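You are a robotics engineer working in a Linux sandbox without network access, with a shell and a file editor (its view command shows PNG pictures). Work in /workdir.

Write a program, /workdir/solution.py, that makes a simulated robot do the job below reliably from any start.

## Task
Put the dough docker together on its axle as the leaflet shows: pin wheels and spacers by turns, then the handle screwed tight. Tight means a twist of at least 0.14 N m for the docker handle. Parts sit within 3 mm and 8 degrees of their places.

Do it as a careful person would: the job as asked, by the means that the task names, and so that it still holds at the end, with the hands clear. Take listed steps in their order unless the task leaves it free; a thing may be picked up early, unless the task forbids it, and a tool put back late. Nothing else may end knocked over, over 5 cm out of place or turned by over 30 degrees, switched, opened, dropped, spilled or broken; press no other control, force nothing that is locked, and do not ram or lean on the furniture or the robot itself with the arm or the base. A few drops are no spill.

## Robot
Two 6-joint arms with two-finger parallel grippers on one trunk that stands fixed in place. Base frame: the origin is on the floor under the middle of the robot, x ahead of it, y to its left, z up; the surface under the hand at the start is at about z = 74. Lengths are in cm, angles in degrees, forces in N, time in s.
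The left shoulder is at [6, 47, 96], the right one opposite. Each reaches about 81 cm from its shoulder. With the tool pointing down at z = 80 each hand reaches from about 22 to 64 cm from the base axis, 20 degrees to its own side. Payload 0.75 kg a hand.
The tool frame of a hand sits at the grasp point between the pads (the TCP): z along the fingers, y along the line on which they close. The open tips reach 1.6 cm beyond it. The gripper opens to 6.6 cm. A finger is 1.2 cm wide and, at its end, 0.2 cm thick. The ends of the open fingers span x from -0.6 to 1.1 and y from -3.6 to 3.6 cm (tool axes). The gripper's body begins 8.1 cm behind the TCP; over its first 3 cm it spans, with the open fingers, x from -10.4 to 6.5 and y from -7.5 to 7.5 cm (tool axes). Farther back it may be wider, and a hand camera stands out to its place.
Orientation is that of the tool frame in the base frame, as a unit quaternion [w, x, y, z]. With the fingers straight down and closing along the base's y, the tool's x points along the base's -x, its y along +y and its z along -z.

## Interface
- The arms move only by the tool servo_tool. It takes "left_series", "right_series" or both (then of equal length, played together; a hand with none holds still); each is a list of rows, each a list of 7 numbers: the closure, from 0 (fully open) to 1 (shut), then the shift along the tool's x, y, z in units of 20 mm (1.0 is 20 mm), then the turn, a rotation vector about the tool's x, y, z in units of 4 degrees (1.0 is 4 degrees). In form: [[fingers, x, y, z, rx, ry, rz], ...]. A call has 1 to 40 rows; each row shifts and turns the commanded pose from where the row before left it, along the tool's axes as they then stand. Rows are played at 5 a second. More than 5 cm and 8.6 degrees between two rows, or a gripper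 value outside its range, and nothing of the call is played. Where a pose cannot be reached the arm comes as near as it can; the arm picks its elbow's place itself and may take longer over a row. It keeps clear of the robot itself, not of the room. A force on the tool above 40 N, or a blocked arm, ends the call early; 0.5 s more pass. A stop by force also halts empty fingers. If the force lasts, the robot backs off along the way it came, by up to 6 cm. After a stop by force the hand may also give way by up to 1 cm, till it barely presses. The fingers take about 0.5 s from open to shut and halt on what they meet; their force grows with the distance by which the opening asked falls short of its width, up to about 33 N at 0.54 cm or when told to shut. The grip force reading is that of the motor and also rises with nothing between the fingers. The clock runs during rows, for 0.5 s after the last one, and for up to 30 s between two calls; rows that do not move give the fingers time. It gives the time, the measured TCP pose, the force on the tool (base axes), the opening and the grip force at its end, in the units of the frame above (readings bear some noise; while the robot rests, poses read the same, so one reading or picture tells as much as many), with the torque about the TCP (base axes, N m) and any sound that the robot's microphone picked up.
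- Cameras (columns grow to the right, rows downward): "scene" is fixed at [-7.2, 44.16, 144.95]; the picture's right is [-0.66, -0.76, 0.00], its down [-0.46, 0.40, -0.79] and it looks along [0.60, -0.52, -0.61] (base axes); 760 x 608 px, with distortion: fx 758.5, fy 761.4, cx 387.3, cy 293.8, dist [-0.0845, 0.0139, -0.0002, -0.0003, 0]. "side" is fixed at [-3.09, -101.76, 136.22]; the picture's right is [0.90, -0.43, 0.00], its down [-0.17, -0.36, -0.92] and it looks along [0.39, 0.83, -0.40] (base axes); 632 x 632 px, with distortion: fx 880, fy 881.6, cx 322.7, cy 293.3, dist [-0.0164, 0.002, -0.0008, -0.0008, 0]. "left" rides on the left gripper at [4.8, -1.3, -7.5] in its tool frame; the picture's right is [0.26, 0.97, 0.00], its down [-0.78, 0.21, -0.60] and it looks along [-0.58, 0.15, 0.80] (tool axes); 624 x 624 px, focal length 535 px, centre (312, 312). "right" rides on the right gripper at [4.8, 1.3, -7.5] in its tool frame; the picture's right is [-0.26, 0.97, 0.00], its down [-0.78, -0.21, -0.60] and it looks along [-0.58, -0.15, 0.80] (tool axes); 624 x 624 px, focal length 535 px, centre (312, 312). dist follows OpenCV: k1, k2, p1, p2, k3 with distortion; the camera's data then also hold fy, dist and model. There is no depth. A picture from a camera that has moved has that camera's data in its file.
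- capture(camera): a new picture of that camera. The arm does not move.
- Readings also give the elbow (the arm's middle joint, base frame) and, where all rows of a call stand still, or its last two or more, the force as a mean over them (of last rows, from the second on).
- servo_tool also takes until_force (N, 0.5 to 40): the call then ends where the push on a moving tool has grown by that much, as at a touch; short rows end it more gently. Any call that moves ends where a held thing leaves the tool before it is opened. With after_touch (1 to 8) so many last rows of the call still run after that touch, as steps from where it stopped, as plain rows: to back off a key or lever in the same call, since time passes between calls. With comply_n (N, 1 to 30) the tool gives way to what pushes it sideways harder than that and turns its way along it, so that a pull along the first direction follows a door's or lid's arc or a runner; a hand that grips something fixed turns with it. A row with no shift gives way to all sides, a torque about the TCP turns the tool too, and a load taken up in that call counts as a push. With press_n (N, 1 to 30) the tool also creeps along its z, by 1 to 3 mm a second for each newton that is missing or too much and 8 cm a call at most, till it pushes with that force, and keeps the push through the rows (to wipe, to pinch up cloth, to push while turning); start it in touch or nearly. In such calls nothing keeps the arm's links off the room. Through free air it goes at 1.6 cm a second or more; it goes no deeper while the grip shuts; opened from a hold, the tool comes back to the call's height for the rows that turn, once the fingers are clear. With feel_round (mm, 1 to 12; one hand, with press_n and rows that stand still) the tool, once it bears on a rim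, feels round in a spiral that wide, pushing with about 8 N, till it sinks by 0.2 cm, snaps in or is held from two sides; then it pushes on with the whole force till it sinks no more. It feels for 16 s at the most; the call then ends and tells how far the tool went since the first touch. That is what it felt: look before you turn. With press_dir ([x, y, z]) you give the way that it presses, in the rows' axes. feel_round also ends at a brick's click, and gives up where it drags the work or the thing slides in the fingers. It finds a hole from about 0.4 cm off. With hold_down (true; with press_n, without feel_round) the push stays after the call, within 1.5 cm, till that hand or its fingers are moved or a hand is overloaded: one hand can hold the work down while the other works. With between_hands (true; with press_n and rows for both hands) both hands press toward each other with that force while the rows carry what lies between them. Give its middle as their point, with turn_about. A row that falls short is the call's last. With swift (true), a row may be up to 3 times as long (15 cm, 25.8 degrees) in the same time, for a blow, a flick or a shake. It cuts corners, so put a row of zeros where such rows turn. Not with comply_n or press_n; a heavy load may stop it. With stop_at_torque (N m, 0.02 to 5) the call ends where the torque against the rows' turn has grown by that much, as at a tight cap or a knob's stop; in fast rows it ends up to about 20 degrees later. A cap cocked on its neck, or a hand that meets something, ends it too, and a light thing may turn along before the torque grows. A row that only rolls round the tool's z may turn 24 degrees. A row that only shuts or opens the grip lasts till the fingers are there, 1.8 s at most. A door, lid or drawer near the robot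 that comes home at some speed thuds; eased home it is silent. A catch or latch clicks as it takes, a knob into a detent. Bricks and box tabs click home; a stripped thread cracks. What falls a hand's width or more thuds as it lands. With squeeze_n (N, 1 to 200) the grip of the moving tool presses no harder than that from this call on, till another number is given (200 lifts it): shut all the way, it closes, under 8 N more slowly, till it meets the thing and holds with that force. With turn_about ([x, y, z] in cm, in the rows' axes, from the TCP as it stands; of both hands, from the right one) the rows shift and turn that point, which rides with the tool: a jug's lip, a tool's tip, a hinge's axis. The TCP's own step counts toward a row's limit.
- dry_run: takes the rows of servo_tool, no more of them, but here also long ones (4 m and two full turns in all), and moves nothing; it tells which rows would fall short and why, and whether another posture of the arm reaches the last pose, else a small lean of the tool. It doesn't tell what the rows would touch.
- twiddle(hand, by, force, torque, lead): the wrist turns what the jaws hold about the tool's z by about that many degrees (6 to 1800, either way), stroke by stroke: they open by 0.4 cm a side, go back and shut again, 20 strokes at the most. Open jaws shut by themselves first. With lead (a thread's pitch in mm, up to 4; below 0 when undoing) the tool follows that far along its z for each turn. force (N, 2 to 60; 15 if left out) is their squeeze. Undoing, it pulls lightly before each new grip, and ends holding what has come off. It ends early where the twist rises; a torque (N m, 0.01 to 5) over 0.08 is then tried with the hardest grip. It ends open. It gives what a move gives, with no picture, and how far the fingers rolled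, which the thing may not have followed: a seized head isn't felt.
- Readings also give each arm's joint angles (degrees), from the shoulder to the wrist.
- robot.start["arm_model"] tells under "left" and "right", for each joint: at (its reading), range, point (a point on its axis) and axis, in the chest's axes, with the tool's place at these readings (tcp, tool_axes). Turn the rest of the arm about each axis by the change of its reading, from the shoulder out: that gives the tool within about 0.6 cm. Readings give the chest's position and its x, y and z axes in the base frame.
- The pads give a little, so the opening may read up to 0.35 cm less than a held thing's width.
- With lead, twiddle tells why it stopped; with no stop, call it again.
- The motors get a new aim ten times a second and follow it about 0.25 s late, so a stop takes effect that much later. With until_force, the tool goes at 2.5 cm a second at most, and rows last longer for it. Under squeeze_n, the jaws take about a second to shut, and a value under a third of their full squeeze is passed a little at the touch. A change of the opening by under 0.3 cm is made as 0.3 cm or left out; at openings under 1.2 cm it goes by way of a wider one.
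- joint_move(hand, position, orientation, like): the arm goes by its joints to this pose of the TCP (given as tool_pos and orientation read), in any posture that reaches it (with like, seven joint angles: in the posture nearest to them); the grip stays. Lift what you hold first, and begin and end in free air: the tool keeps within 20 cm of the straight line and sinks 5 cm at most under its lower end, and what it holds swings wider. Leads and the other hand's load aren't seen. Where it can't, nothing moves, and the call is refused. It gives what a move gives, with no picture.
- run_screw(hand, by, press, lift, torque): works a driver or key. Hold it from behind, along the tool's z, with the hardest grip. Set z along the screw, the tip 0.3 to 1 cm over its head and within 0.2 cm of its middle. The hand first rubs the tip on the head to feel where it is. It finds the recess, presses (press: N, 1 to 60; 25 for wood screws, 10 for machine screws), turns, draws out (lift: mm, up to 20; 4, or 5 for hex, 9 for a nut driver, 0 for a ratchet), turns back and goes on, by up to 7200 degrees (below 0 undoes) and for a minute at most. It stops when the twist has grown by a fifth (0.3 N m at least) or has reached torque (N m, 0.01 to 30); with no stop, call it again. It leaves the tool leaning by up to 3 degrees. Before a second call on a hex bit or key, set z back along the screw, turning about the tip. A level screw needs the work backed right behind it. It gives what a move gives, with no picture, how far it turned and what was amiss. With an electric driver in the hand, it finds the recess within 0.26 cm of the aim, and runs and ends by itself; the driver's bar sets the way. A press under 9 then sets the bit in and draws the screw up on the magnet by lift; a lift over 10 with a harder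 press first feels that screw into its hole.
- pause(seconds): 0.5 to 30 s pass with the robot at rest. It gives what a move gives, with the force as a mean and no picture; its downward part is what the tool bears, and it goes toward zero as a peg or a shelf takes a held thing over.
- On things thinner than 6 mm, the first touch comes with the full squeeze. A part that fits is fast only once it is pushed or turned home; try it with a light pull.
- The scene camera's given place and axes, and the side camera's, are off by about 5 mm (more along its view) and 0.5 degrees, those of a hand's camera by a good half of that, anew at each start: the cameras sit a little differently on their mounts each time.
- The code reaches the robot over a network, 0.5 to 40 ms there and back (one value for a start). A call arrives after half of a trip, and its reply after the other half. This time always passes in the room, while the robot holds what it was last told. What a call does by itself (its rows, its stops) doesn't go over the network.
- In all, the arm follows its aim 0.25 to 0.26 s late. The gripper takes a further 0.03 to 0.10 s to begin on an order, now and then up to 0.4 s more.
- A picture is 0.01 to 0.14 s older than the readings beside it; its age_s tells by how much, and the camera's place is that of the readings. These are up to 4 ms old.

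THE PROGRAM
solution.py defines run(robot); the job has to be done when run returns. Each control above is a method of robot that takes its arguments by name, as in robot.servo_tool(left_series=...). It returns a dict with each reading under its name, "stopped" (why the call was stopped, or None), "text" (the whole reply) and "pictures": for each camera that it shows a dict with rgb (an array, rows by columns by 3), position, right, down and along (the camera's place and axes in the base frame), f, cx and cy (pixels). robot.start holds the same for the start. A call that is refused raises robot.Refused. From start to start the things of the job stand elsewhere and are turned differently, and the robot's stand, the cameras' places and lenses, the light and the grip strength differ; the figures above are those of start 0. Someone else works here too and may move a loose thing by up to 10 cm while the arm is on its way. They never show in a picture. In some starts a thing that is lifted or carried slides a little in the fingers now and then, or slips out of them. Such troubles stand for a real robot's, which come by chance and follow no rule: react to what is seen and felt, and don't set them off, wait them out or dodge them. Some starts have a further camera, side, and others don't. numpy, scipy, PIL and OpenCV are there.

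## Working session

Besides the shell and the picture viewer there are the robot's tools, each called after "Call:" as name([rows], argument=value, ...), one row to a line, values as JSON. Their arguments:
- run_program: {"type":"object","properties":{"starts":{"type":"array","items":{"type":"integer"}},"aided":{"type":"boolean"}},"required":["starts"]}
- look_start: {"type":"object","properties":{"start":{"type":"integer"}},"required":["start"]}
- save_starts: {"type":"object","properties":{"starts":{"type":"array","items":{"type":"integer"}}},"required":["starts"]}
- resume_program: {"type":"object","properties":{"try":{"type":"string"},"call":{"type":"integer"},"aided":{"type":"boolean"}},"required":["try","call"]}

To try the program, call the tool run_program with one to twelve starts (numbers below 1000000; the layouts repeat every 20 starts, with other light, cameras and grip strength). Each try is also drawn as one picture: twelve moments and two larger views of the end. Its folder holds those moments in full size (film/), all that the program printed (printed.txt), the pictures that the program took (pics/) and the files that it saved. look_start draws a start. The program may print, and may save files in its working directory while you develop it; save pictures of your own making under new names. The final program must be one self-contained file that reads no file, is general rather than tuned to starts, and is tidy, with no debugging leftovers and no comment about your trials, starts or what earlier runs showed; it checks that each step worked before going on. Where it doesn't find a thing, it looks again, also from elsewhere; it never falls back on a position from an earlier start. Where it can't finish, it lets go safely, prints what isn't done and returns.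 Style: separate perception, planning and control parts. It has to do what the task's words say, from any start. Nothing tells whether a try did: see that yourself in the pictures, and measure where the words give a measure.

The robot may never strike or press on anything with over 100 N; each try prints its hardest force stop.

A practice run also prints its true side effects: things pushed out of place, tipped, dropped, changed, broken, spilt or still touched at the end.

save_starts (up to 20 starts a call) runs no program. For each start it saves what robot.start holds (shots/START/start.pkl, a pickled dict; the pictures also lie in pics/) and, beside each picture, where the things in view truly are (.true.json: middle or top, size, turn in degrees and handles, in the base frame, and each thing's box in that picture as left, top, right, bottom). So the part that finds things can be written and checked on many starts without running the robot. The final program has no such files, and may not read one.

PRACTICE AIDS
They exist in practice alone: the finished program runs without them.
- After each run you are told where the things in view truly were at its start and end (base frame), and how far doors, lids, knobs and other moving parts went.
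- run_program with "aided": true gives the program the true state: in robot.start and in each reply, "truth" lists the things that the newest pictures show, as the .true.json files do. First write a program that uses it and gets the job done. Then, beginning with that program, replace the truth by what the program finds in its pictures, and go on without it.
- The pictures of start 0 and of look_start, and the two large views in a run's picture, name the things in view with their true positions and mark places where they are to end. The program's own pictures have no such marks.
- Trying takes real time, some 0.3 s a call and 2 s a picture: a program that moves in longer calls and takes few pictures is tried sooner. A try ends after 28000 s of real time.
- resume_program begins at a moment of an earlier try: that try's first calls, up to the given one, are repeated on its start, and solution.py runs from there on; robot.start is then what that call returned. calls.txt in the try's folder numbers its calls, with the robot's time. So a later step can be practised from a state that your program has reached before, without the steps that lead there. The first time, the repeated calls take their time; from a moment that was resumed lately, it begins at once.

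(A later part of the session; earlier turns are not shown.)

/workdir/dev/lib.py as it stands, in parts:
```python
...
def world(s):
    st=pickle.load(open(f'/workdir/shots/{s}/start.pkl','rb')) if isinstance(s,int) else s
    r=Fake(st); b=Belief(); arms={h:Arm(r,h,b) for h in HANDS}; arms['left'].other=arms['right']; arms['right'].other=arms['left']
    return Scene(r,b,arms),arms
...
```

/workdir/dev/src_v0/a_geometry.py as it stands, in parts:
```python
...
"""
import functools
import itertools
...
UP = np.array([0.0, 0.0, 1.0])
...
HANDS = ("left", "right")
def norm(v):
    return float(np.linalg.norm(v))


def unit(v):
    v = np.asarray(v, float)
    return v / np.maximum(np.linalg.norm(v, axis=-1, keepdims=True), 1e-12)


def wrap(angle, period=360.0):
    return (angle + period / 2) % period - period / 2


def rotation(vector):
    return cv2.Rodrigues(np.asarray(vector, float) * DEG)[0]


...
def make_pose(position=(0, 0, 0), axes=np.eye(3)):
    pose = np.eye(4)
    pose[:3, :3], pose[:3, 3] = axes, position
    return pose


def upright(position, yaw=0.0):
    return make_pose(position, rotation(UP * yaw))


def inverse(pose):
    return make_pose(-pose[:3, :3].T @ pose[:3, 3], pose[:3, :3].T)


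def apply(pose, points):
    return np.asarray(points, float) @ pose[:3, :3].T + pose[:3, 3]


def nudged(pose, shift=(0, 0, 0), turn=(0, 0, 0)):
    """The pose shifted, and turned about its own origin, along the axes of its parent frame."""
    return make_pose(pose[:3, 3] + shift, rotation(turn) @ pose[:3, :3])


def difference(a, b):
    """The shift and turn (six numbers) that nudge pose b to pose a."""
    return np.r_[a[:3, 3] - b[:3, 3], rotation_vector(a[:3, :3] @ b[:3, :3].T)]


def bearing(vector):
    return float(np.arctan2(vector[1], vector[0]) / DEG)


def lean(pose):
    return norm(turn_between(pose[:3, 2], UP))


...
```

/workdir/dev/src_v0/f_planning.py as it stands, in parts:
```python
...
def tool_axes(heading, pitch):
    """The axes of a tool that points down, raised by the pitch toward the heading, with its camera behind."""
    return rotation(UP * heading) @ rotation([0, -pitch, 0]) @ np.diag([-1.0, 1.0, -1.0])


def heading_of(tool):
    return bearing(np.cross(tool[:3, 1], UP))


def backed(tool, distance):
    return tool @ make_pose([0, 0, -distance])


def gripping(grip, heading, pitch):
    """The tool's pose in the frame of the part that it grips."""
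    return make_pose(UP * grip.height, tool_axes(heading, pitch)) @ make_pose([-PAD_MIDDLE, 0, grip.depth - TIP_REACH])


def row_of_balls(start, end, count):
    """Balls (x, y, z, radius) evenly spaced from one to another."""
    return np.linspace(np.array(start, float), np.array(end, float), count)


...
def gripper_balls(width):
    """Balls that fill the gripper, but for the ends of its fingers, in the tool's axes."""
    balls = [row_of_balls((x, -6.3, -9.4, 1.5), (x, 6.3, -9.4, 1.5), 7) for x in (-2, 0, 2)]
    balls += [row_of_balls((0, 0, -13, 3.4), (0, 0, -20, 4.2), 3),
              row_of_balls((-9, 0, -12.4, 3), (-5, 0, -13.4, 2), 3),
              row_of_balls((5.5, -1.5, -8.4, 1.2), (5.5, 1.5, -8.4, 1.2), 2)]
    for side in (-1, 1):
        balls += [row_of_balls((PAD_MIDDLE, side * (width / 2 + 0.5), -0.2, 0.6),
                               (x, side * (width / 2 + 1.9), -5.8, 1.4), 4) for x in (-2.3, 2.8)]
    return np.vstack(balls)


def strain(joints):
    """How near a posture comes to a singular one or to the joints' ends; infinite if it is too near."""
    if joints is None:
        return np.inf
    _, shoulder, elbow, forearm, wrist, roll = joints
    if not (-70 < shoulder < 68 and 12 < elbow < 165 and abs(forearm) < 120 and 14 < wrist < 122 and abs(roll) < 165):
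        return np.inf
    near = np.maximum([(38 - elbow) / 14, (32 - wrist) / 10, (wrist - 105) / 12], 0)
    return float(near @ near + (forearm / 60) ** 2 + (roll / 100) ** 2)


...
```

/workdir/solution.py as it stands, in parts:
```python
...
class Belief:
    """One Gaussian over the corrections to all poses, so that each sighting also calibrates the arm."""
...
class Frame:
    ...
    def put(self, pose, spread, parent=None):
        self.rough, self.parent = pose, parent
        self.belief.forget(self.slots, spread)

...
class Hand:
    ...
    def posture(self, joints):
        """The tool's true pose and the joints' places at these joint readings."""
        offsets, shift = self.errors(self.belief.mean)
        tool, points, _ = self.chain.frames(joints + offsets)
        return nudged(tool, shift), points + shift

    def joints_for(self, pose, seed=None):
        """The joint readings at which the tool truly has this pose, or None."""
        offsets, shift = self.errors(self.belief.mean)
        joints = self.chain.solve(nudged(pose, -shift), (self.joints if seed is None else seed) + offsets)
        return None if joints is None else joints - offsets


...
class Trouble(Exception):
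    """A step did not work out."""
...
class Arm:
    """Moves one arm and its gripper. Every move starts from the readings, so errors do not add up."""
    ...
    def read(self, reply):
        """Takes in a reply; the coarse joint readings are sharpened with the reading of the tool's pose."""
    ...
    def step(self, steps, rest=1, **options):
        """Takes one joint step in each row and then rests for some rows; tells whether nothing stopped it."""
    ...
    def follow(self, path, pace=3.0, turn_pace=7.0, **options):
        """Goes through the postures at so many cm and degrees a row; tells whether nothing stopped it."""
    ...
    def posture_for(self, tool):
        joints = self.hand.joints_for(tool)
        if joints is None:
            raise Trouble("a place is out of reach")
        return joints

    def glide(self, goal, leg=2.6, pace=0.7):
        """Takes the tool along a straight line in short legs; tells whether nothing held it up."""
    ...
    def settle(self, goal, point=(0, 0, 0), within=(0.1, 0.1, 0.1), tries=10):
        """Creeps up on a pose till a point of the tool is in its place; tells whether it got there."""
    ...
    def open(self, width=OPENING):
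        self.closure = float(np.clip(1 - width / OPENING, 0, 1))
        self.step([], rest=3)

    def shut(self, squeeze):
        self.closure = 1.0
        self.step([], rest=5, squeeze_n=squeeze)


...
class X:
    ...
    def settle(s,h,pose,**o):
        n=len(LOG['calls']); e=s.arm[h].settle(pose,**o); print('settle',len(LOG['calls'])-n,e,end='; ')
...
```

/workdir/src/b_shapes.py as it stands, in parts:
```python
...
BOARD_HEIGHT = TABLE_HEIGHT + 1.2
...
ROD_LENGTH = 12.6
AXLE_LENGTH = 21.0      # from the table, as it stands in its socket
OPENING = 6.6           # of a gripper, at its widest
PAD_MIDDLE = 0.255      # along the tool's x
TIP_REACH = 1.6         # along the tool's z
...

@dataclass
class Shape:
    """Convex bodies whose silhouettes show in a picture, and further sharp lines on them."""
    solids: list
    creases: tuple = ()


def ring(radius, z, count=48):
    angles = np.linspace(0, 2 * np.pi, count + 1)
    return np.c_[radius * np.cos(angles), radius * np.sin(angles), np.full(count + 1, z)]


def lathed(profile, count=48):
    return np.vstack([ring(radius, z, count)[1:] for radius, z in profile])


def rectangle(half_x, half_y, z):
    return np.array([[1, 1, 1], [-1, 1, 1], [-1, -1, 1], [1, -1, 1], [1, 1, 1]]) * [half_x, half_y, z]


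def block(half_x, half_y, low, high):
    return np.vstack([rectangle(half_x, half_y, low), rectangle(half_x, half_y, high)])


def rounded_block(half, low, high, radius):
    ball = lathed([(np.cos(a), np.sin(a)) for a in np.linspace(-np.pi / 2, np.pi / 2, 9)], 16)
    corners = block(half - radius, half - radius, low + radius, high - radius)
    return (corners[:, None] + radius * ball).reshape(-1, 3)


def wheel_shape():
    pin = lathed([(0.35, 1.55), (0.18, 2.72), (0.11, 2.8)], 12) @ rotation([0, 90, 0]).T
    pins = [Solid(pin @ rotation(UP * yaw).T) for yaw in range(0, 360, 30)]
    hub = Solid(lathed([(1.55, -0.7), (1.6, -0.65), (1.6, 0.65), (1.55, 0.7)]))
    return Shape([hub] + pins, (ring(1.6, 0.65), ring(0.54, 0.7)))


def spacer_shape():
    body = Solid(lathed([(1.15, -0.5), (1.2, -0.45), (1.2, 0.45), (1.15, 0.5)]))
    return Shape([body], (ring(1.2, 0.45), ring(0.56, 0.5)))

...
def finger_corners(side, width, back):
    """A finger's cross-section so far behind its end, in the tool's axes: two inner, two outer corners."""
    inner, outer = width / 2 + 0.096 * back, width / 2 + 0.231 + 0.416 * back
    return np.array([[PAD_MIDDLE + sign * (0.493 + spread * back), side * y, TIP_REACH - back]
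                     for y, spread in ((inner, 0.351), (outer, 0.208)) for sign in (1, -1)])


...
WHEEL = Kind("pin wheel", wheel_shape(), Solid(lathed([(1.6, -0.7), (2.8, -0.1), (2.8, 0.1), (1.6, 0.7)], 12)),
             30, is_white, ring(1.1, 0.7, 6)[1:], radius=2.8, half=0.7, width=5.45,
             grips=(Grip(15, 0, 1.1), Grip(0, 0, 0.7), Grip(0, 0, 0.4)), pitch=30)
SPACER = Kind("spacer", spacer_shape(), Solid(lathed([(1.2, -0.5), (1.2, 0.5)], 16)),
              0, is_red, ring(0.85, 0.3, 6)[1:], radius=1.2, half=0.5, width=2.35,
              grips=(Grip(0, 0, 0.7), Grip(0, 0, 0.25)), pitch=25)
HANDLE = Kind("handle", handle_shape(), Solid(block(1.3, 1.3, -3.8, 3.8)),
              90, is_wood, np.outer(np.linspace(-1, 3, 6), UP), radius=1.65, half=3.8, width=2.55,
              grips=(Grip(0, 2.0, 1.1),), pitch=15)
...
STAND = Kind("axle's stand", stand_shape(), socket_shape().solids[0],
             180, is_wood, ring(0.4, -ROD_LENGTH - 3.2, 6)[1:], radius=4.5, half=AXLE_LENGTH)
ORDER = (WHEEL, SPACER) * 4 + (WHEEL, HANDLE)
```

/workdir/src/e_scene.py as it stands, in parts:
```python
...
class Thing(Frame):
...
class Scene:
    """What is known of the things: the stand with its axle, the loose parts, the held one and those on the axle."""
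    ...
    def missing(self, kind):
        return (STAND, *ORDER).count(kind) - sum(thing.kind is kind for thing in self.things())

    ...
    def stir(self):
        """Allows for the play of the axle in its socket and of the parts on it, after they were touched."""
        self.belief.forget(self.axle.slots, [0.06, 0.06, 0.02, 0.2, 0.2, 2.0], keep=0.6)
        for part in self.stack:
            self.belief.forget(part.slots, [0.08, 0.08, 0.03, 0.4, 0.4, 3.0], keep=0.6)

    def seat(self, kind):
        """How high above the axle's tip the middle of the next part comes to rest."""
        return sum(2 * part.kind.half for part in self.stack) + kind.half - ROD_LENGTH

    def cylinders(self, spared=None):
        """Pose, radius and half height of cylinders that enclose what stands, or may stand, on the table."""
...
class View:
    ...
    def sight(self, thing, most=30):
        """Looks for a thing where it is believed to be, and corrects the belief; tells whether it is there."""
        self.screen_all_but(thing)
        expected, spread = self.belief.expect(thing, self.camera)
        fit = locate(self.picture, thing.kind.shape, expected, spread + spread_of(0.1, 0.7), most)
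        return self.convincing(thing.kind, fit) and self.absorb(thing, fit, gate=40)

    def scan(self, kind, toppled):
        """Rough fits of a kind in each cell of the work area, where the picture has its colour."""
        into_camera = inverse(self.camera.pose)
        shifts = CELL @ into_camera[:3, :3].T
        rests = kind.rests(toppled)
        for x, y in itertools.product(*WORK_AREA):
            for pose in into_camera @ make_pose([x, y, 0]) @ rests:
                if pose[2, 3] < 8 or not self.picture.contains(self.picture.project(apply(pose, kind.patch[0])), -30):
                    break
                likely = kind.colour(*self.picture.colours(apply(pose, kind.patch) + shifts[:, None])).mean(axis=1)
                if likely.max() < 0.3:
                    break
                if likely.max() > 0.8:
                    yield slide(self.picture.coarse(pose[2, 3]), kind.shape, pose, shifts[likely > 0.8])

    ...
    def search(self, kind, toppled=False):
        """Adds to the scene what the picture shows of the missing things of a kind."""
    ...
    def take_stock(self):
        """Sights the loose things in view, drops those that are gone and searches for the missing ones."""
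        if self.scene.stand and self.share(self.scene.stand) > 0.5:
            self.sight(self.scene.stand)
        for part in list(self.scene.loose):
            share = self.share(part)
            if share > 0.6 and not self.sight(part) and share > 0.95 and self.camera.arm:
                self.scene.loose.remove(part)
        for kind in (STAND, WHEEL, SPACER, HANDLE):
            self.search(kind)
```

View /workdir/dev/m.png

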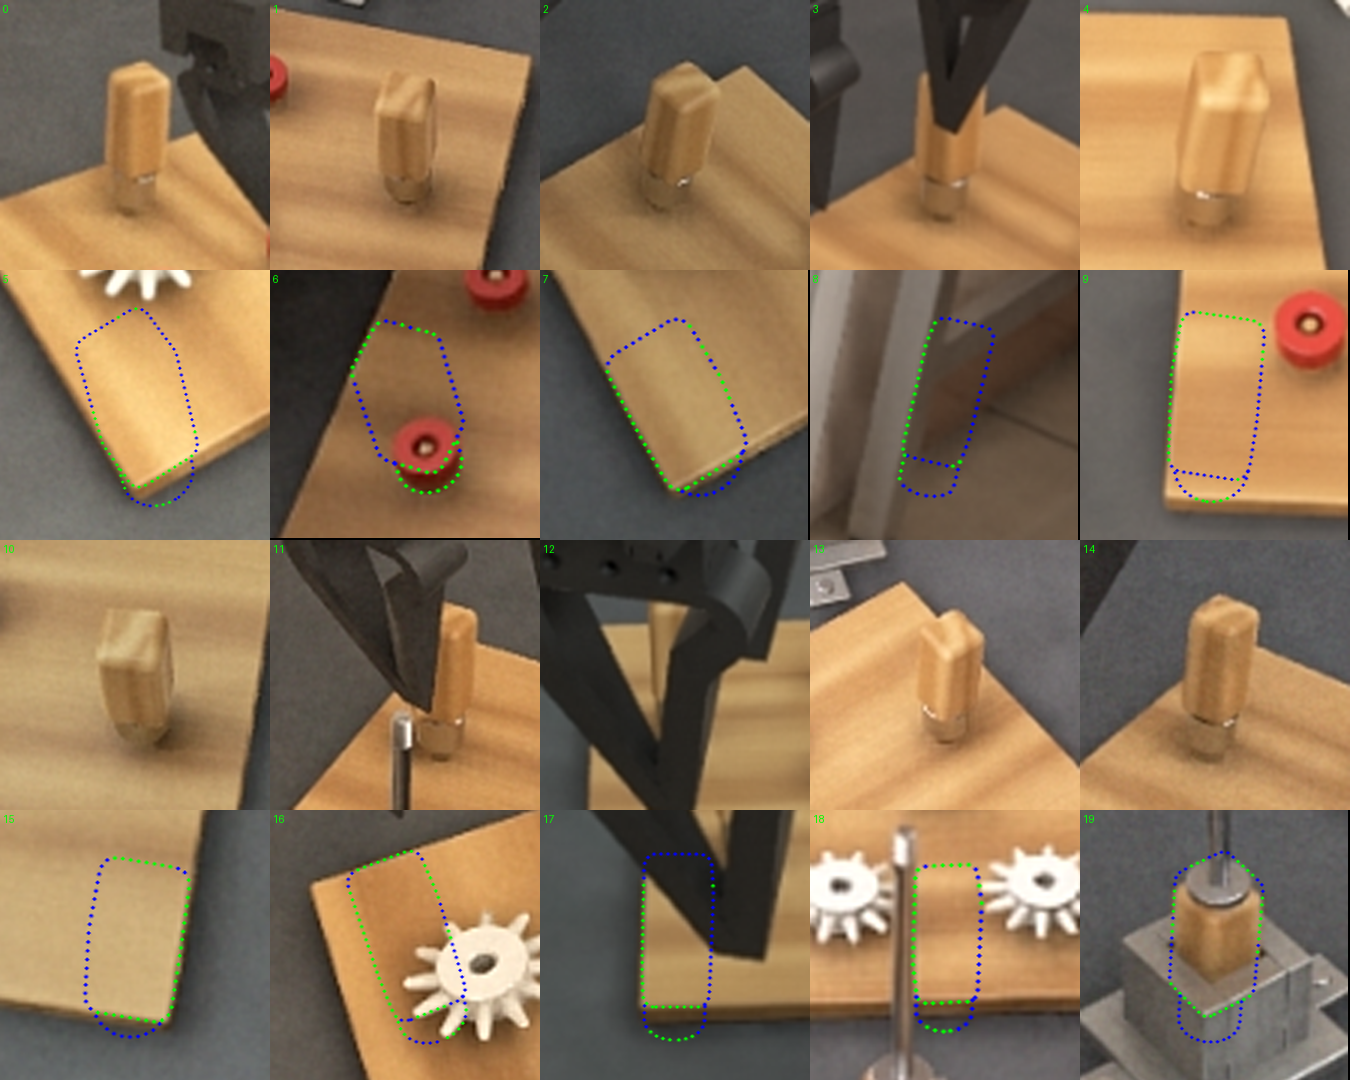

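```bash
cd /workdir && python3 - <<'E'
p='src/e_scene.py'; s=open(p).read()
s=s.replace('''        for kind in (STAND, WHEEL, SPACER, HANDLE):
            self.search(kind)
''','''        for kind in (STAND, WHEEL, SPACER):
            self.search(kind)
        if self.camera.arm:     # from afar, the wooden handle does not stand out against its board
            self.search(HANDLE)
''')
s=s.replace('''        for part in list(self.scene.loose):
            share = self.share(part)
''','''        for part in list(self.scene.loose):
            share = self.share(part) if self.camera.arm or part.kind is not HANDLE else 0
''')
open(p,'w').write(s)

p='src/f_planning.py'; s=open(p).read()
s=s.replace('''    """Balls that fill the gripper, but for the ends of its fingers, in the tool's axes."""''','''    """Balls that fill the gripper, in the tool's axes."""''')
s=s.replace('''(x, side * (width / 2 + 1.9), -5.8, 1.4), 4) for x in (-2.3, 2.8)]
''','''(x, side * (width / 2 + 1.9), -5.8, 1.4), 4) for x in (-2.3, 2.8)]
        balls.append((PAD_MIDDLE, side * (width / 2 + 0.1), TIP_REACH - 0.5, 0.5))
''')
i=s.index('@dataclass\nclass Choice')
s=s[:i]+'''@dataclass
class Choice:
    cost: float
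    plan: object


def cheapest(choices):
    best = min(choices, key=lambda choice: choice.cost, default=None)
    return best if best and np.isfinite(best.cost) else None


class Planner:
    """Chooses postures and paths for one arm that keep clear of the things, the table and the other arm."""
    APPROACH = 4.5      # the fingers come at a part along their length from so far
    LIFT = 2.5          # takes a part off its peg
    HOVER = 2.2         # between a part and the axle's tip while both are looked at
    STROKE = 90
    PITCHES = (0, 8, 15, 22, 30, 35, 40, 45)
    PLATFORM = np.array([11.3, -12.0])      # the front edge of the robot's stand, ahead of and above a shoulder
    PARKED = np.array([0.0, -28.0, 123.0, 0.0, 65.0, 0.0])

    def __init__(self, scene, arm):
        self.scene, self.arm, self.hand = scene, arm, arm.hand
        self.camera, self.shoulder = scene.cameras[arm.name], arm.chain.shoulder

    def outward(self, place):
        return bearing(place - self.shoulder)

    def reach(self, tool):
        """The elbow-up posture that gives the tool this pose, or None."""
        chain = self.arm.chain
        sense, swing = chain.axes[0, 2], self.outward(apply(tool, chain.wrist))
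        return self.hand.joints_for(tool, np.array([sense * swing, 20, 80, 0, 60, sense * wrap(swing - heading_of(tool))]))

    @staticmethod
    def balls(arm, joints, width):
        tool, points = arm.hand.posture(joints)
        gripper = gripper_balls(round(width, 1))
        return tool, np.vstack([np.c_[apply(tool, gripper[:, :3]), gripper[:, 3]],
                                row_of_balls((*points[4], 4.0), (*points[2], 4.5), 8)])

    def clearance(self, joints, width=OPENING, spared=None, load=None, other=PARKED):
        """The least gap between the arm, with its load, and all but the spared thing and the ground under it."""
        tool, balls = self.balls(self.arm, joints, width)
        if load:
            balls = np.vstack([balls, np.pad(apply(tool @ load.local, load.kind.bulk.points), ((0, 0), (0, 1)))])
        centres, radii = balls[:, :3], balls[:, 3]
        gaps = [np.where((radii < 1) & bool(spared), np.inf, centres[:, 2] - BOARD_HEIGHT),
                ((centres - self.shoulder)[:, ::2] - self.PLATFORM).max(axis=1)]
        for pose, radius, half in self.scene.cylinders(spared):
            local = apply(inverse(pose), centres)
            outside = np.c_[np.hypot(local[:, 0], local[:, 1]) - radius, np.abs(local[:, 2]) - half]
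            gaps.append(np.hypot(*np.maximum(outside, 0).T) + np.minimum(outside.max(axis=1), 0))
        others = self.balls(self.arm.other, other, OPENING)[1]
        gaps.append((cdist(centres, others[:, :3]) - others[:, 3] - 2.5).min(axis=1))
        return float((np.min(gaps, axis=0) - radii).min())

    def effort(self, tools, least=0.5, **room):
        """The cost of the worst of some poses; infinite if one is out of reach or has less than the least gap."""
        worst = 0.0
        for tool in tools:
            joints = self.reach(tool)
            gap = self.clearance(joints, **room) if np.isfinite(strain(joints)) else -np.inf
            if gap < least:
                return np.inf
            worst = max(worst, strain(joints) + max(least + 1.2 - gap, 0) ** 2)
        return worst

    def detours(self, joints):
        """Postures higher up and nearer to the shoulder than the given one."""
        tool = self.hand.posture(joints)[0]
        inward = -rotation(UP * self.outward(tool[:3, 3]))[:, 0]
        for rise, pull in ((4, 0), (9, 2), (3, 9), (15, 4), (10, 14), (21, 7), (27, 12)):
            raised = self.reach(nudged(tool, UP * rise + inward * pull))
            if raised is not None:
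                raised[3:] = joints[3], np.clip(joints[4] + np.sum(joints[1:3] - raised[1:3]), 24, 115), joints[5]
                if np.isfinite(strain(raised)):
                    yield raised

    def path(self, goal):
        """The shortest way found to a posture on which the gaps widen with the distance from both ends, or None."""
        ends = [self.arm.joints, goal]
        gap = functools.partial(self.clearance, width=self.arm.width, load=self.scene.held, other=self.arm.other.joints)
        places = np.array([self.hand.posture(joints)[0][:3, 3] for joints in ends])
        end_gaps = np.array([gap(joints) for joints in ends])

        def roomy(joints, widening):
            distances = np.linalg.norm(places - self.hand.posture(joints)[0][:3, 3], axis=1)
            return gap(joints) >= min(1 + 10 * widening, *(end_gaps - 0.3 + widening * distances))
        vias = [[[]] + [[via] for via in self.detours(joints)] for joints in ends]
        routes = sorted(([ends[0], *first, *second, goal] for first, second in itertools.product(*vias)),
                        key=lambda route: np.linalg.norm(np.diff(route, axis=0)[:, :3], axis=1).sum())
        for widening, route in itertools.product((0.2, 0.03), routes):
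            if all(roomy(joints, widening) for a, b in itertools.pairwise(route)
                   for joints in np.linspace(a, b, int(norm((b - a) / [1.5, 2, 2, 5, 4, 8])) + 2)):
                return route[1:]
        return None

    def viewpoint(self, place, distance, best_pitch=0):
        """The best pose of the tool for its camera to see a place from about so far."""
        choices = []
        for pitch, turn, stretch in itertools.product((0, 12, 24, 36, 48), (0, -25, 25), (1.0, 1.25, 1.5)):
            axes = tool_axes(self.outward(place) + turn, pitch)
            tool = make_pose(place - axes @ apply(self.camera.local, unit([0, -0.2, 1]) * distance * stretch), axes)
            cost = self.effort([tool], least=2.5) + ((pitch - best_pitch) / 20) ** 2 + (turn / 25) ** 2 + 6 * stretch
            choices.append(Choice(cost, tool))
        return cheapest(choices)

    def grasps(self, part, grip, pitch):
        """The choices of a tool's pose, in a part's frame, for one grip and pitch."""
        for heading in np.arange(grip.turn, 360, part.kind.period or 15):
            grasp = gripping(grip, heading, pitch)
            tool = part.pose @ grasp
            tips = apply(tool, np.vstack([finger_corners(side, part.kind.width + 1, 0) for side in (-1, 1)]))
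            if abs(wrap(heading_of(tool) - self.outward(part.place))) < 100 and tips[:, 2].min() > part.ground + 0.03:
                tools = [tool, backed(tool, self.APPROACH), nudged(tool, UP * self.LIFT)]
                yield Choice(self.effort(tools, spared=part), grasp)

    def on_axle(self, hold, spin, height):
        """The tool's pose that has a held part on the axle's line, its middle so high above the tip."""
        return self.scene.axle.pose @ upright(UP * height, spin) @ inverse(hold)

    def threading(self, kind, hold):
        """The best spin to put a held part on the axle with; each wheel's pins go over the last one's gaps."""
        first = kind.period / 2 * sum(part.kind is kind for part in self.scene.stack)
        choices = []
        for spin in np.arange(0, 360, kind.period if kind is WHEEL else 15) + first:
            tools = [self.on_axle(hold, spin, height + self.HOVER) for height in (kind.half, self.scene.seat(kind))]
            turn = wrap(heading_of(tools[0]) - self.outward(self.scene.axle.place))
            if abs(turn) < 40:
                choices.append(Choice(self.effort(tools, least=0.2, width=kind.width) + (turn / 40) ** 2, spin))
        return cheapest(choices)

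    def lookouts(self, part, spin):
        """Poses from which the camera sees the axle's tip past a held part: beside the tip, then over it."""
        over = self.on_axle(part.local, spin, part.kind.half + self.HOVER)
        aside = rotation(UP * heading_of(over)) @ [-3.5, 3 * np.sign(self.camera.local[1, 3]), -0.6]
        return [tool for tool in (nudged(over, aside), over) if np.isfinite(strain(self.reach(tool)))]

    def release_height(self, part, spin):
        """How near to its seat the hand can bring a held part."""
        for height in self.scene.seat(part.kind) + np.arange(0.5, self.HOVER, 0.4):
            if np.isfinite(self.effort([self.on_axle(part.local, spin, height)], least=0.2, width=part.kind.width)):
                return height
        return self.scene.seat(part.kind) + self.HOVER

    def pick(self, part):
        """The best grasp of a part with which it can also be put on the axle."""
        choices = []
        for rank, grip in enumerate(part.kind.grips):
            for pitch in self.PITCHES:
                onward = self.threading(part.kind, inverse(gripping(grip, grip.turn, pitch)))
                if onward and (grasp := cheapest(self.grasps(part, grip, pitch))):
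                    grasp.cost += onward.cost + rank + ((pitch - part.kind.pitch) / 15) ** 2
                    choices.append(grasp)
            if choices and cheapest(choices).cost < rank + 2.5:
                break
        return cheapest(choices)

    def screwing(self):
        """The best hold for turning the handle on the axle, with the middle of a stroke at a spin of zero."""
        outward = self.outward(self.scene.axle.place) - bearing(self.scene.axle.pose[:, 0])
        choices = []
        for pitch, turn in itertools.product(self.PITCHES, (0, -15, 15)):
            hold = inverse(gripping(HANDLE.grips[0], outward + turn, pitch))
            tools = [self.on_axle(hold, share * self.STROKE, HANDLE_CAUGHT) for share in (-0.56, 0, 0.56)]
            tools += [backed(tool, self.APPROACH) for tool in tools]
            choices.append(Choice(self.effort(tools, spared=self.scene.stack[-1]) + (pitch / 15) ** 2, hold))
        return cheapest(choices)


'''
s=s.replace("(forearm / 60) ** 2","(forearm / 50) ** 2")
open(p,'w').write(s)
p='src/b_shapes.py'; s=open(p).read()
s=s.replace('''OPENING = 6.6 ''','''HANDLE_CAUGHT = 2.9     # the handle's middle above the axle's tip where the thread begins,
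HANDLE_HOME = 2.4       # and where it ends
THREAD_PITCH = 0.125
OPENING = 6.6 ''',1)
open(p,'w').write(s+'\n\n')
E
cat > src/h_job.py <<'E'
# ======================================================================================
# The job
# ======================================================================================


class Worker:
    """The skills of one arm with its camera. Each checks its own outcome and raises Trouble if it is wrong."""
    SQUEEZE = 20            # N
    HARDEST_SQUEEZE = 200
    TIGHT_TWIST = 0.35      # N m beyond the joints' friction: the 0.14 asked for and a margin for the rough reading

    def __init__(self, scene, arm):
        self.scene, self.arm, self.planner = scene, arm, Planner(scene, arm)

    def view(self):
        return self.scene.view(self.arm.name)

    def travel(self, joints):
        path = None if joints is None else self.planner.path(joints)
        if not path:
            raise Trouble("no clear way leads to a place")
        if not self.arm.follow(path, rest=2) or np.abs(joints - self.arm.joints).max() > 8:
            self.feel_load()
            raise Trouble("the arm was held up on its way")

    def move(self, tool):
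        self.travel(self.planner.reach(tool))

    def park(self):
        if np.abs(self.arm.joints - Planner.PARKED).max() > 8:
            self.travel(Planner.PARKED)

    def let_go(self):
        """Opens the fingers and draws them back."""
        self.arm.open()
        self.scene.held = None
        for distance in (Planner.APPROACH, Planner.APPROACH / 2):
            if np.isfinite(strain(self.planner.reach(backed(self.arm.tool, distance)))):
                self.arm.glide(backed(self.arm.tool, distance))
                return

    def feel_load(self):
        part = self.scene.held
        if part and self.arm.width < 0.5:
            self.scene.held = None
            raise Trouble(f"the {part.kind.name} slipped out of the fingers")

    def view_load(self):
        """Finds anew how the held part sits in the fingers, since it may slide in them; returns the view."""
        self.feel_load()
        part, view = self.scene.held, self.view()
        for spread, most in (([0.15, 0.08, 0.15, 2.0, 4.0, 2.0], 30), ([0.5, 0.15, 0.5, 6.0, 16.0, 6.0], 400)):
            part.put(part.local, spread, self.arm.hand)
            if view.sight(part, most):
                return view
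        raise Trouble(f"the {part.kind.name} cannot be made out in the fingers")

    def pick_up(self, part, grasp):
        """Takes a loose part with the tool at the pose grasp in the part's frame."""
        self.move(backed(part.pose @ grasp, Planner.APPROACH))
        if not self.view().sight(part):
            self.scene.loose.remove(part)
            raise Trouble(f"the {part.kind.name} is no longer where it was")
        for distance, within in ((Planner.APPROACH / 2, 0.2), (0.0, 0.1)):
            goal = backed(part.pose @ grasp, distance)
            if not self.arm.glide(goal):
                self.let_go()
                raise Trouble(f"the fingers did not get round the {part.kind.name}")
            self.arm.settle(goal, within=within)
        self.arm.shut(self.SQUEEZE)
        self.scene.loose.remove(part)
        if abs(self.arm.width - part.kind.width) > 0.45:
            self.let_go()
            raise Trouble(f"the fingers missed the {part.kind.name}")
        part.put(inverse(grasp), np.zeros(6), self.arm.hand)
        self.scene.held = part
        self.arm.glide(nudged(self.arm.tool, UP * Planner.LIFT))
        self.view_load()

    def line_up(self):
        """Brings the held part over the axle, looking at both; returns the spin to put it on with."""
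        part = self.scene.held
        choice = self.planner.threading(part.kind, part.local)
        if not choice:
            raise Trouble(f"the {part.kind.name} sits too crookedly in the fingers")
        self.scene.stir()
        seen = False
        for index in range(len(self.planner.lookouts(part, choice.plan))):
            self.move(self.planner.lookouts(part, choice.plan)[-index])
            seen |= self.view_load().sight_axle()
        if not seen:
            raise Trouble("the axle cannot be made out")
        return choice.plan

    def try_threading(self, spin, aim):
        """Lowers the held part gently over the axle's tip; tells whether it went on, and lifts it again if not."""
        part, half = self.scene.held, self.scene.held.kind.half

        def at(gap):
            return nudged(self.planner.on_axle(part.local, spin, half + gap), aim)

        def foot():
            return apply(inverse(self.scene.axle.pose) @ part.pose, -UP * half)
        mouth = apply(part.local, -UP * half)
        self.arm.glide(at(1.1))
        self.arm.glide(at(0.5))
        self.arm.settle(at(0.35), mouth, (0.07, 0.07, 0.15))
        self.arm.settle(at(0.1), mouth, (0.06, 0.06, 0.1))
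        self.arm.glide(at(-0.8), pace=0.15)
        self.view_load()
        if foot()[2] < -0.4 and norm(foot()[:2]) < 0.8:
            return True
        self.arm.glide(nudged(self.arm.tool, UP * Planner.HOVER))
        return False

    def mount(self):
        """Puts the held part on the axle and makes sure that it sits there."""
        part = self.scene.held
        for aim in (np.zeros(3), np.zeros(3), *ring(0.17, 0, 5)[1:]):
            spin = self.line_up()
            if self.try_threading(spin, aim):
                break
        else:
            raise Trouble(f"the {part.kind.name} does not go on the axle")
        if part.kind is HANDLE:
            self.arm.glide(self.planner.on_axle(part.local, spin - 12, HANDLE_HOME))
        else:
            self.arm.glide(self.planner.on_axle(part.local, spin, self.planner.release_height(part, spin)))
        spin = bearing((inverse(self.scene.axle.pose) @ part.pose)[:, 0])
        self.let_go()
        self.scene.stir()
        if not self.view().sight_seated(part.kind, spin):
            raise Trouble(f"the {part.kind.name} does not show in its seat")

    def swing(self, hold, start, end, height, **options):
        """Takes the tool round the axle from one spin to another; tells whether nothing stopped it."""
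        spins = np.linspace(start, end, int(abs(end - start) / 6) + 2)[1:]
        return self.arm.follow([self.arm.posture_for(self.planner.on_axle(hold, spin, height)) for spin in spins], **options)

    def spin_of(self, hold):
        return bearing((inverse(self.scene.axle.pose) @ self.arm.tool @ hold)[:, 0])

    def tighten(self, hold, friction):
        """Turns on in small steps; tells whether the twist got high enough before the stroke's end."""
        for _ in range(40):
            spin = self.spin_of(hold)
            if self.arm.torque[2] - friction > self.TIGHT_TWIST:
                return True
            if spin < -Planner.STROKE / 2 - 3 or abs(self.arm.width - HANDLE.width) > 0.45:
                break
            now, then = (self.arm.posture_for(self.planner.on_axle(hold, at, HANDLE_HOME)) for at in (spin, spin - 2.5))
            self.arm.step([(then - now) / 2] * 2)
        return False

    def screw(self, hold):
        """Screws the handle down stroke by stroke till it is tight."""
        handle, stroke = self.scene.stack[-1], Planner.STROKE
        height = np.clip(handle.local[2, 3], HANDLE_HOME, HANDLE_CAUGHT)
        start = wrap(bearing(handle.local[:, 0]) - heading_of(inverse(hold)), stroke)
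        self.move(backed(self.planner.on_axle(hold, start, height), Planner.APPROACH))
        self.view().sight(handle)
        self.arm.glide(self.planner.on_axle(hold, start, height))
        friction, tight = [], False
        for _ in range(26):
            self.arm.settle(self.planner.on_axle(hold, start, height), within=0.15, tries=3)
            self.arm.shut(self.HARDEST_SQUEEZE)
            if abs(self.arm.width - HANDLE.width) > 0.45:
                break
            height = max(height - THREAD_PITCH * (start + stroke / 2) / 360, HANDLE_HOME)
            free = self.swing(hold, start, -stroke / 2, height - 0.15, stop_at_torque=0.1)
            usual = np.median(friction) if friction else 0.1
            if free and (len(friction) < 3 or self.arm.torque[2] < usual + 0.1):
                friction.append(self.arm.torque[2])
            elif tight := self.tighten(hold, usual):
                break
            end = self.spin_of(hold)
            start = end + stroke
            self.arm.open(5.5)
            self.swing(hold, end, start, height)
        spin = self.spin_of(hold) + heading_of(inverse(hold))
        self.let_go()
        handle.put(upright(UP * height, spin), [0.1, 0.1, 0.3, 1.0, 1.0, 5.0], self.scene.axle)
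        self.scene.stir()
        view = self.view()
        if not (view.sight(handle) and tight):
            raise Trouble("the handle did not get tight")
        view.sight_axle()
        if abs(handle.local[2, 3] - HANDLE_HOME) > 0.3:
            raise Trouble("the handle is tight but not down")


class Job:
    """Puts the parts on in their order, each with the arm that is better placed, and makes up for mishaps."""
    TRIES = 6       # for each step

    def __init__(self, robot):
        belief = Belief()
        arms = {name: Arm(robot, name, belief) for name in HANDS}
        arms["left"].other, arms["right"].other = arms["right"], arms["left"]
        self.scene = Scene(robot, belief, arms)
        self.workers = [Worker(self.scene, arm) for arm in arms.values()]
        self.active, self.tight = self.workers[-1], False

    def assign(self, plan_with):
        """The worker with the cheapest plan, and that plan; the other arm gets out of the way."""
        choices = [(plan_with(worker.planner), worker) for worker in self.workers]
        best = cheapest(Choice(choice.cost + 0.5 * (worker is not self.active), (worker, choice.plan))
                        for choice, worker in choices if choice)
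        if not best:
            raise Trouble("a place is out of both arms' reach")
        if best.plan[0] is not self.active:
            self.active.park()
            self.active = best.plan[0]
        return best.plan

    def look_at(self, place, distance, pitch=0):
        worker, tool = self.assign(lambda planner: planner.viewpoint(place, distance, pitch))
        worker.move(tool)
        return worker.view()

    def look_from_afar(self):
        for worker in self.workers:
            worker.park()
        for name in self.scene.cameras:
            if name not in HANDS:
                self.scene.view(name).take_stock()

    def sweep(self, kind, near):
        """Looks the table over with the hands' cameras, outward from a place, till no thing of a kind is missing."""
        places = [np.array([x, y, BOARD_HEIGHT]) for x in (32, 46, 60) for y in range(-56, 41, 16)]
        for place in [np.r_[near[:2], BOARD_HEIGHT], *sorted(places, key=lambda place: norm(place[:2] - near[:2]))]:
            if self.scene.missing(kind) <= 0:
                return
            self.look_at(place, 32).take_stock()

    def survey(self):
        """Finds all things, and lets each arm learn its errors from a look at the stand."""
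        self.look_from_afar()
        middle = np.array([45.0, -10.0])
        self.sweep(STAND, middle)
        if not self.scene.stand:
            raise Trouble("the axle was not found")
        for worker in self.workers:
            if choice := worker.planner.viewpoint(self.scene.stand.place - UP * ROD_LENGTH, 30, 15):
                self.active.park()
                self.active = worker
                worker.move(choice.plan)
                worker.view().take_stock()
        for kind in (WHEEL, SPACER, HANDLE):
            mates = [part.place[:2] for part in self.scene.loose if (part.kind is WHEEL) == (kind is WHEEL)]
            self.sweep(kind, np.mean(mates or [middle], axis=0))

    def fetch(self, kind):
        """Has the part of a kind that is easiest to take looked at and picked up; returns the worker who holds it."""
        def easiest(planner):
            picks = [(planner.pick(part), part) for part in self.scene.loose if part.kind is kind]
            return cheapest(Choice(pick.cost, part) for pick, part in picks if pick)
        worker, part = self.assign(easiest)
        if choice := worker.planner.viewpoint(part.place, 21, 15):
            worker.move(choice.plan)
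            worker.view().take_stock()
        grasp = worker.planner.pick(part) if part in self.scene.loose else None
        if not grasp:
            raise Trouble(f"the {kind.name} is no longer where it was")
        worker.pick_up(part, grasp.plan)
        return worker

    def advance(self):
        """Takes the next step."""
        if len(self.scene.stack) < len(ORDER):
            self.fetch(ORDER[len(self.scene.stack)]).mount()
        else:
            worker, hold = self.assign(Planner.screwing)
            worker.screw(hold)
            self.tight = True

    def recover(self):
        """Finds out how things stand after a mishap."""
        if self.scene.held:
            raise Trouble("still holding")
        if len(self.scene.stack) < len(ORDER):
            kind, near = ORDER[len(self.scene.stack)], self.active.arm.tool[:3, 3]
            self.active.let_go()
            if self.scene.missing(kind) > 0:
                self.look_at(apply(self.scene.axle.pose, UP * self.scene.seat(kind)), 20, 25).sight_seated(kind)
            if self.scene.missing(kind) > 0:
                self.look_from_afar()
                self.sweep(kind, near)

    def carry_out(self):
        self.survey()
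        mishaps = collections.Counter()
        while not self.tight:
            try:
                self.advance()
            except Trouble as trouble:
                mishaps[len(self.scene.stack)] += 1
                if mishaps[len(self.scene.stack)] >= self.TRIES:
                    raise
                print(f"Trying again, as {trouble}.")
                self.recover()
        self.active.park()


def run(robot):
    job = Job(robot)
    try:
        job.carry_out()
        print("The dough docker is put together and its handle is tight.")
    except Trouble as trouble:
        print(f"Stopped, as {trouble}.")
E
python3 - <<'E'
p='/workdir/src/e_scene.py'; s=open(p).read()
s=s.replace('''    def scan(self, kind, toppled):''','''    def sight_axle(self):
        """Sights the axle and the topmost wheel on it; tells whether the place of the tip is confirmed."""
        wheels = [part for part in self.scene.stack if part.kind is WHEEL][-1:]
        return any([self.share(thing) > least and self.sight(thing)
                    for thing, least in zip([self.scene.axle] + wheels, (0.03, 0.25))])

    def sight_seated(self, kind, spin=None):
        """Looks for the next part in its seat on the axle, and adds it to the stack if it is there."""
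        height = HANDLE_CAUGHT if kind is HANDLE else self.scene.seat(kind)
        spread = [0.1, 0.1, 0.25 if kind is HANDLE else 0.04, 1.0, 1.0, 1 + kind.period / (4 if spin is None else 15)]
        part = Thing(self.belief, kind, upright(UP * height, spin or 0.0), spread, self.scene.axle)
        if self.sight(part, 90):
            self.scene.stack.append(part)
            self.sight_axle()
        return part in self.scene.stack

    def scan(self, kind, toppled):''')
open(p,'w').write(s)
p='/workdir/src/a_geometry.py'; s=open(p).read()
open(p,'w').write(s.replace("import functools","import collections\nimport functools"))
E
cat > dev/harness.py <<'E'


# ---- development harness (logging only) ----
import pickle,time,traceback,builtins
np.set_printoptions(precision=2,suppress=True,linewidth=220)
_TN={'pin wheel':'pin wheel','spacer':'spacer','handle':'docker handle',"axle's stand":'docker axle','axle':'docker axle'}
class _H: n=0; pics=[]; calls=[]; f=None; truth=[]; job=None; t0=time.time(); last=None
def _log(*a): builtins.print(_H.n,*a,file=_H.f,flush=True)
def print(*a): _log('PRINT',*a); builtins.print(_H.n,*a)
class _Spy:
    def __init__(s,r): s.r=r; s.start=r.start; s.Refused=r.Refused
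    def __getattr__(s,name):
        def f(**a):
            r=getattr(s.r,name)(**a); _H.n+=1; _H.calls.append((name,a,{k:v for k,v in r.items() if k!='pictures'}))
            if name=='capture':
                d=dict(r['pictures'][a['camera']]); d.pop('rgb'); _H.pics.append(dict(n=_H.n,cam=a['camera'],data=d,fits=[])); _H.truth=r.get('truth') or []
            else:
                _H.time=r['time']; extra=[l for l in r['text'].split('\n') if not l.startswith(('time:','left_','right_','chest','left joints','right joints'))]
                if extra: _log('  !!',extra)
            return r
        return f
def _wrap(cls,name,after=None,before=None):
    o=getattr(cls,name)
    def w(s,*a,**k):
        n=_H.n
        if before: before(s,*a,**k)
        r=o(s,*a,**k)
        if after: after(s,r,n,*a,**k)
        return r
    setattr(cls,name,w)
def _true(t):
    c=[e for e in _H.truth if e['name']==_TN[t.kind.name]]
    if not c: return ''
    e=min(c,key=lambda e:norm(e['centre']-t.place)); return f"TRUE {e['centre']} {e['yaw']} {e['tilt']}"
def _conv(s,r,n,kind,fit): _H.last=fit; s.belief.surprise=-1; _H.pics[-1]['fits'].append((kind.name,fit.pose,fit.score,bool(r)))
def _desc(t): return f"{t.place} lean {lean(t.pose):.1f} yaw {bearing(t.pose[:,0]):.1f}"
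_wrap(View,'convincing',_conv)
_wrap(View,'__init__',lambda s,r,n,*a:_H.pics[-1].update(pose=s.camera.pose,mount=s.camera.local,width=s.camera.arm.width if s.camera.arm else None))
_wrap(View,'sight',lambda s,r,n,t,most=30:_log('   see' if r else '   NOT',_H.pics[-1]['cam'],t.kind.name,'held' if t is s.scene.held else 'loose' if t in s.scene.loose else 'fixed','%.2f sh %.2f sur %.0f'%(_H.last.score,_H.last.share,s.belief.surprise),_desc(t),_true(t)))
_wrap(View,'candidates',lambda s,r,n,k,tp:r and _log('   cand',_H.pics[-1]['cam'],k.name,tp,[round(f.score,2) for f in r]))
_wrap(Scene,'add',lambda s,r,n,t:_log('   add',t.kind.name,_desc(t),_true(t)))
_wrap(Arm,'settle',lambda s,r,n,goal,*a,**k:_log('   settle',_H.n-n,r,difference(s.tool,goal)))
_wrap(Arm,'glide',lambda s,r,n,goal,*a,**k:_log('   glide',r,difference(s.tool,goal),'F',s.force,'w',s.width))
_wrap(Arm,'shut',lambda s,r,n,*a:_log('   shut',s.width))
_wrap(Planner,'path',lambda s,r,n,g:_log('   path',s.arm.name,None if r is None else [s.hand.posture(q)[0][:3,3].round().astype(int).tolist() for q in r],g.round()))
_wrap(Worker,'pick_up',None,lambda s,p,g:_log('PICK',s.arm.name,p.kind.name,_desc(p),'pitch %.0f'%(180-lean(g)),'turn %.0f'%wrap(heading_of(p.pose@g)-s.planner.outward(p.place)),'real %.0f'%(time.time()-_H.t0)))
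_wrap(Worker,'try_threading',lambda s,r,n,spin,aim:_log('THREAD',s.scene.held.kind.name,r,aim,apply(inverse(s.scene.axle.pose)@s.scene.held.pose,-UP*s.scene.held.kind.half)))
_wrap(Worker,'swing',lambda s,r,n,hold,a,b,h,**k:k and _log('  stroke',r,'%.1f %.1f'%(a,s.spin_of(hold)),'T',s.arm.torque,'F',s.arm.force,s.arm.width))
_wrap(Worker,'tighten',lambda s,r,n,hold,fr:_log('TIGHTEN',r,'friction %.2f'%fr,[c[2][s.arm.name+'_ft_torque'][2] for c in _H.calls[n:]],'%.1f'%s.spin_of(hold)))
_wrap(Job,'__init__',lambda s,r,n,*a:setattr(_H,'job',s))
_run=run
def run(robot):
    _H.f=open('log.txt','w'); c0=time.process_time()
    try: _run(_Spy(robot))
    except Exception: _log(traceback.format_exc()); raise
    finally:
        _log('END robot time',getattr(_H,'time',0),'real %.0f cpu %.0f'%(time.time()-_H.t0,time.process_time()-c0),'pics',len(_H.pics))
        pickle.dump(dict(start=robot.start,pics=_H.pics,calls=_H.calls),open('log.pkl','wb'))
E
cat > dev/mk.sh <<'E'
cd /workdir; if [ "$1" = final ]; then cat src/*.py > solution.py; else cat src/*.py dev/harness.py ${1:+dev/$1.py} > solution.py; fi; python3 -m py_compile solution.py
E
sh dev/mk.sh
cat > dev/p2.py <<'E'
from lib import *
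import cProfile
sc,arms=world(3); sc.view('scene').take_stock()
for a in arms.values():
    P=Planner(sc,a); t=time.time(); print(P.path(P.PARKED),time.time()-t); a.hand.joints=P.PARKED
for a in arms.values():
    P=Planner(sc,a); t=time.time(); v=P.viewpoint(sc.stand.place-UP*12.6,30,15); print(v.cost,v.plan[:3,3],lean(v.plan),time.time()-t)
    for p in sc.loose[3:7]:
        t=time.time(); g=P.pick(p); print(p.kind.name,g and (round(g.cost,1),round(180-lean(g.plan))),round(time.time()-t,2))
E
cd dev; export OMP_NUM_THREADS=1 OPENBLAS_NUM_THREADS=1; python3 p2.py
```

```text
[array([  0., -28., 123.,   0.,  65.,   0.])] 0.06058239936828613
[array([  0., -28., 123.,   0.,  65.,   0.])] 0.10265827178955078
6.023375018154197 [ 32.57   3.22 100.21] 168.00000000000003 0.09054994583129883
pin wheel (4.0, 30) 0.47
pin wheel (3.4, 30) 0.41
spacer None 0.34
spacer None 0.27
6.02348458221774 [ 31.78 -13.43 100.26] 168.0 0.08334732055664062
pin wheel None 0.3
pin wheel (6.8, 40) 0.37
spacer (3.7, 22) 0.58
spacer (4.1, 22) 0.65
```

Call:
run_program(starts=[23,24], aided=true)

```text
start 23: the program ran to its end; ended at 833 s after 478 calls; force stops 0; side effects: none; picture: runs/011_start23/film.png
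truly, at the start (base frame, cm): pin wheel middle [28.7, 16.7, 76.7], turned -111.0 degrees; spacer middle [33.5, -21.0, 76.5], turned -12.0 degrees; pin wheel middle [36.9, 13.5, 76.7], turned -100.0 degrees; spacer middle [31.9, -28.9, 76.5], turned -12.0 degrees; pin wheel middle [45.1, 10.3, 76.7], turned -89.0 degrees; spacer middle [40.9, -22.5, 76.5], turned -12.0 degrees; pin wheel middle [36.2, 23.7, 76.7], turned -78.0 degrees; spacer middle [39.2, -30.4, 76.5], turned -12.0 degrees; pin wheel middle [44.4, 20.5, 76.7], turned -67.0 degrees; docker handle middle [48.4, -28.2, 79.8], turned -102.0 degrees; docker axle middle [40.5, -5.5, 84.9], turned -90.0 degrees; peg board middle [38.6, 17.8, 75.4], turned -111.0 degrees; peg board middle [40.5, -26.6, 75.4], turned -102.0 degrees; docker leaflet middle [71.5, -1.4, 87.3], turned -75.0 degrees
truly, at the end (base frame, cm): pin wheel middle [40.5, -5.5, 85.5], turned -138.0 degrees; spacer middle [40.5, -5.5, 86.7], turned -16.0 degrees; pin wheel middle [40.6, -5.5, 83.1], turned -122.0 degrees; spacer middle [40.5, -5.5, 91.4], turned 65.0 degrees; pin wheel middle [40.5, -5.5, 87.8], turned -93.0 degrees; spacer middle [40.5, -5.5, 84.3], turned 29.0 degrees; pin wheel middle [40.4, -5.5, 92.6], turned -31.0 degrees; spacer middle [40.5, -5.5, 89.0], turned 66.0 degrees; pin wheel middle [40.5, -5.5, 90.2], turned -137.0 degrees; docker handle middle [40.5, -5.5, 97.4], turned -48.0 degrees; peg board middle [40.4, -26.7, 75.4], turned -101.0 degrees; peg board middle [38.6, 17.6, 75.4], turned -112.0 degrees
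478 The dough docker is put together and its handle is tight.

start 24: the program ran to its end; ended at 915 s after 585 calls; force stops 0; side effects: none; picture: runs/011_start24/film.png
truly, at the start (base frame, cm): pin wheel middle [29.2, 12.1, 76.7], turned -83.0 degrees; spacer middle [36.7, -15.2, 76.5], turned -4.0 degrees; pin wheel middle [37.9, 13.2, 76.7], turned -72.0 degrees; spacer middle [36.2, -23.2, 76.5], turned -4.0 degrees; pin wheel middle [46.6, 14.2, 76.7], turned -61.0 degrees; spacer middle [44.2, -15.7, 76.5], turned -4.0 degrees; pin wheel middle [32.4, 21.8, 76.7], turned -50.0 degrees; spacer middle [43.7, -23.7, 76.5], turned -4.0 degrees; pin wheel middle [41.2, 22.8, 76.7], turned -39.0 degrees; docker handle middle [52.5, -20.2, 79.8], turned -94.0 degrees; docker axle middle [40.5, -0.5, 84.9], turned -90.0 degrees; peg board middle [37.4, 17.7, 75.4], turned -83.0 degrees; peg board middle [44.5, -19.7, 75.4], turned -94.0 degrees; docker leaflet middle [72.4, -6.5, 87.3], turned -87.0 degrees
truly, at the end (base frame, cm): pin wheel middle [40.5, -0.5, 83.1], turned -93.0 degrees; spacer middle [40.5, -0.5, 89.0], turned -5.0 degrees; pin wheel middle [40.5, -0.5, 85.5], turned -50.0 degrees; spacer middle [40.5, -0.5, 91.4], turned 52.0 degrees; pin wheel middle [40.5, -0.5, 87.8], turned -95.0 degrees; spacer middle [40.5, -0.5, 84.3], turned -3.0 degrees; pin wheel middle [40.5, -0.5, 92.6], turned -131.0 degrees; spacer middle [40.5, -0.5, 86.7], turned 37.0 degrees; pin wheel middle [40.5, -0.5, 90.2], turned -109.0 degrees; docker handle middle [40.5, -0.5, 97.4], turned -35.0 degrees; peg board middle [44.3, -19.7, 75.4], turned -94.0 degrees; peg board middle [37.3, 17.6, 75.4], turned -82.0 degrees
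585 The dough docker is put together and its handle is tight.
```

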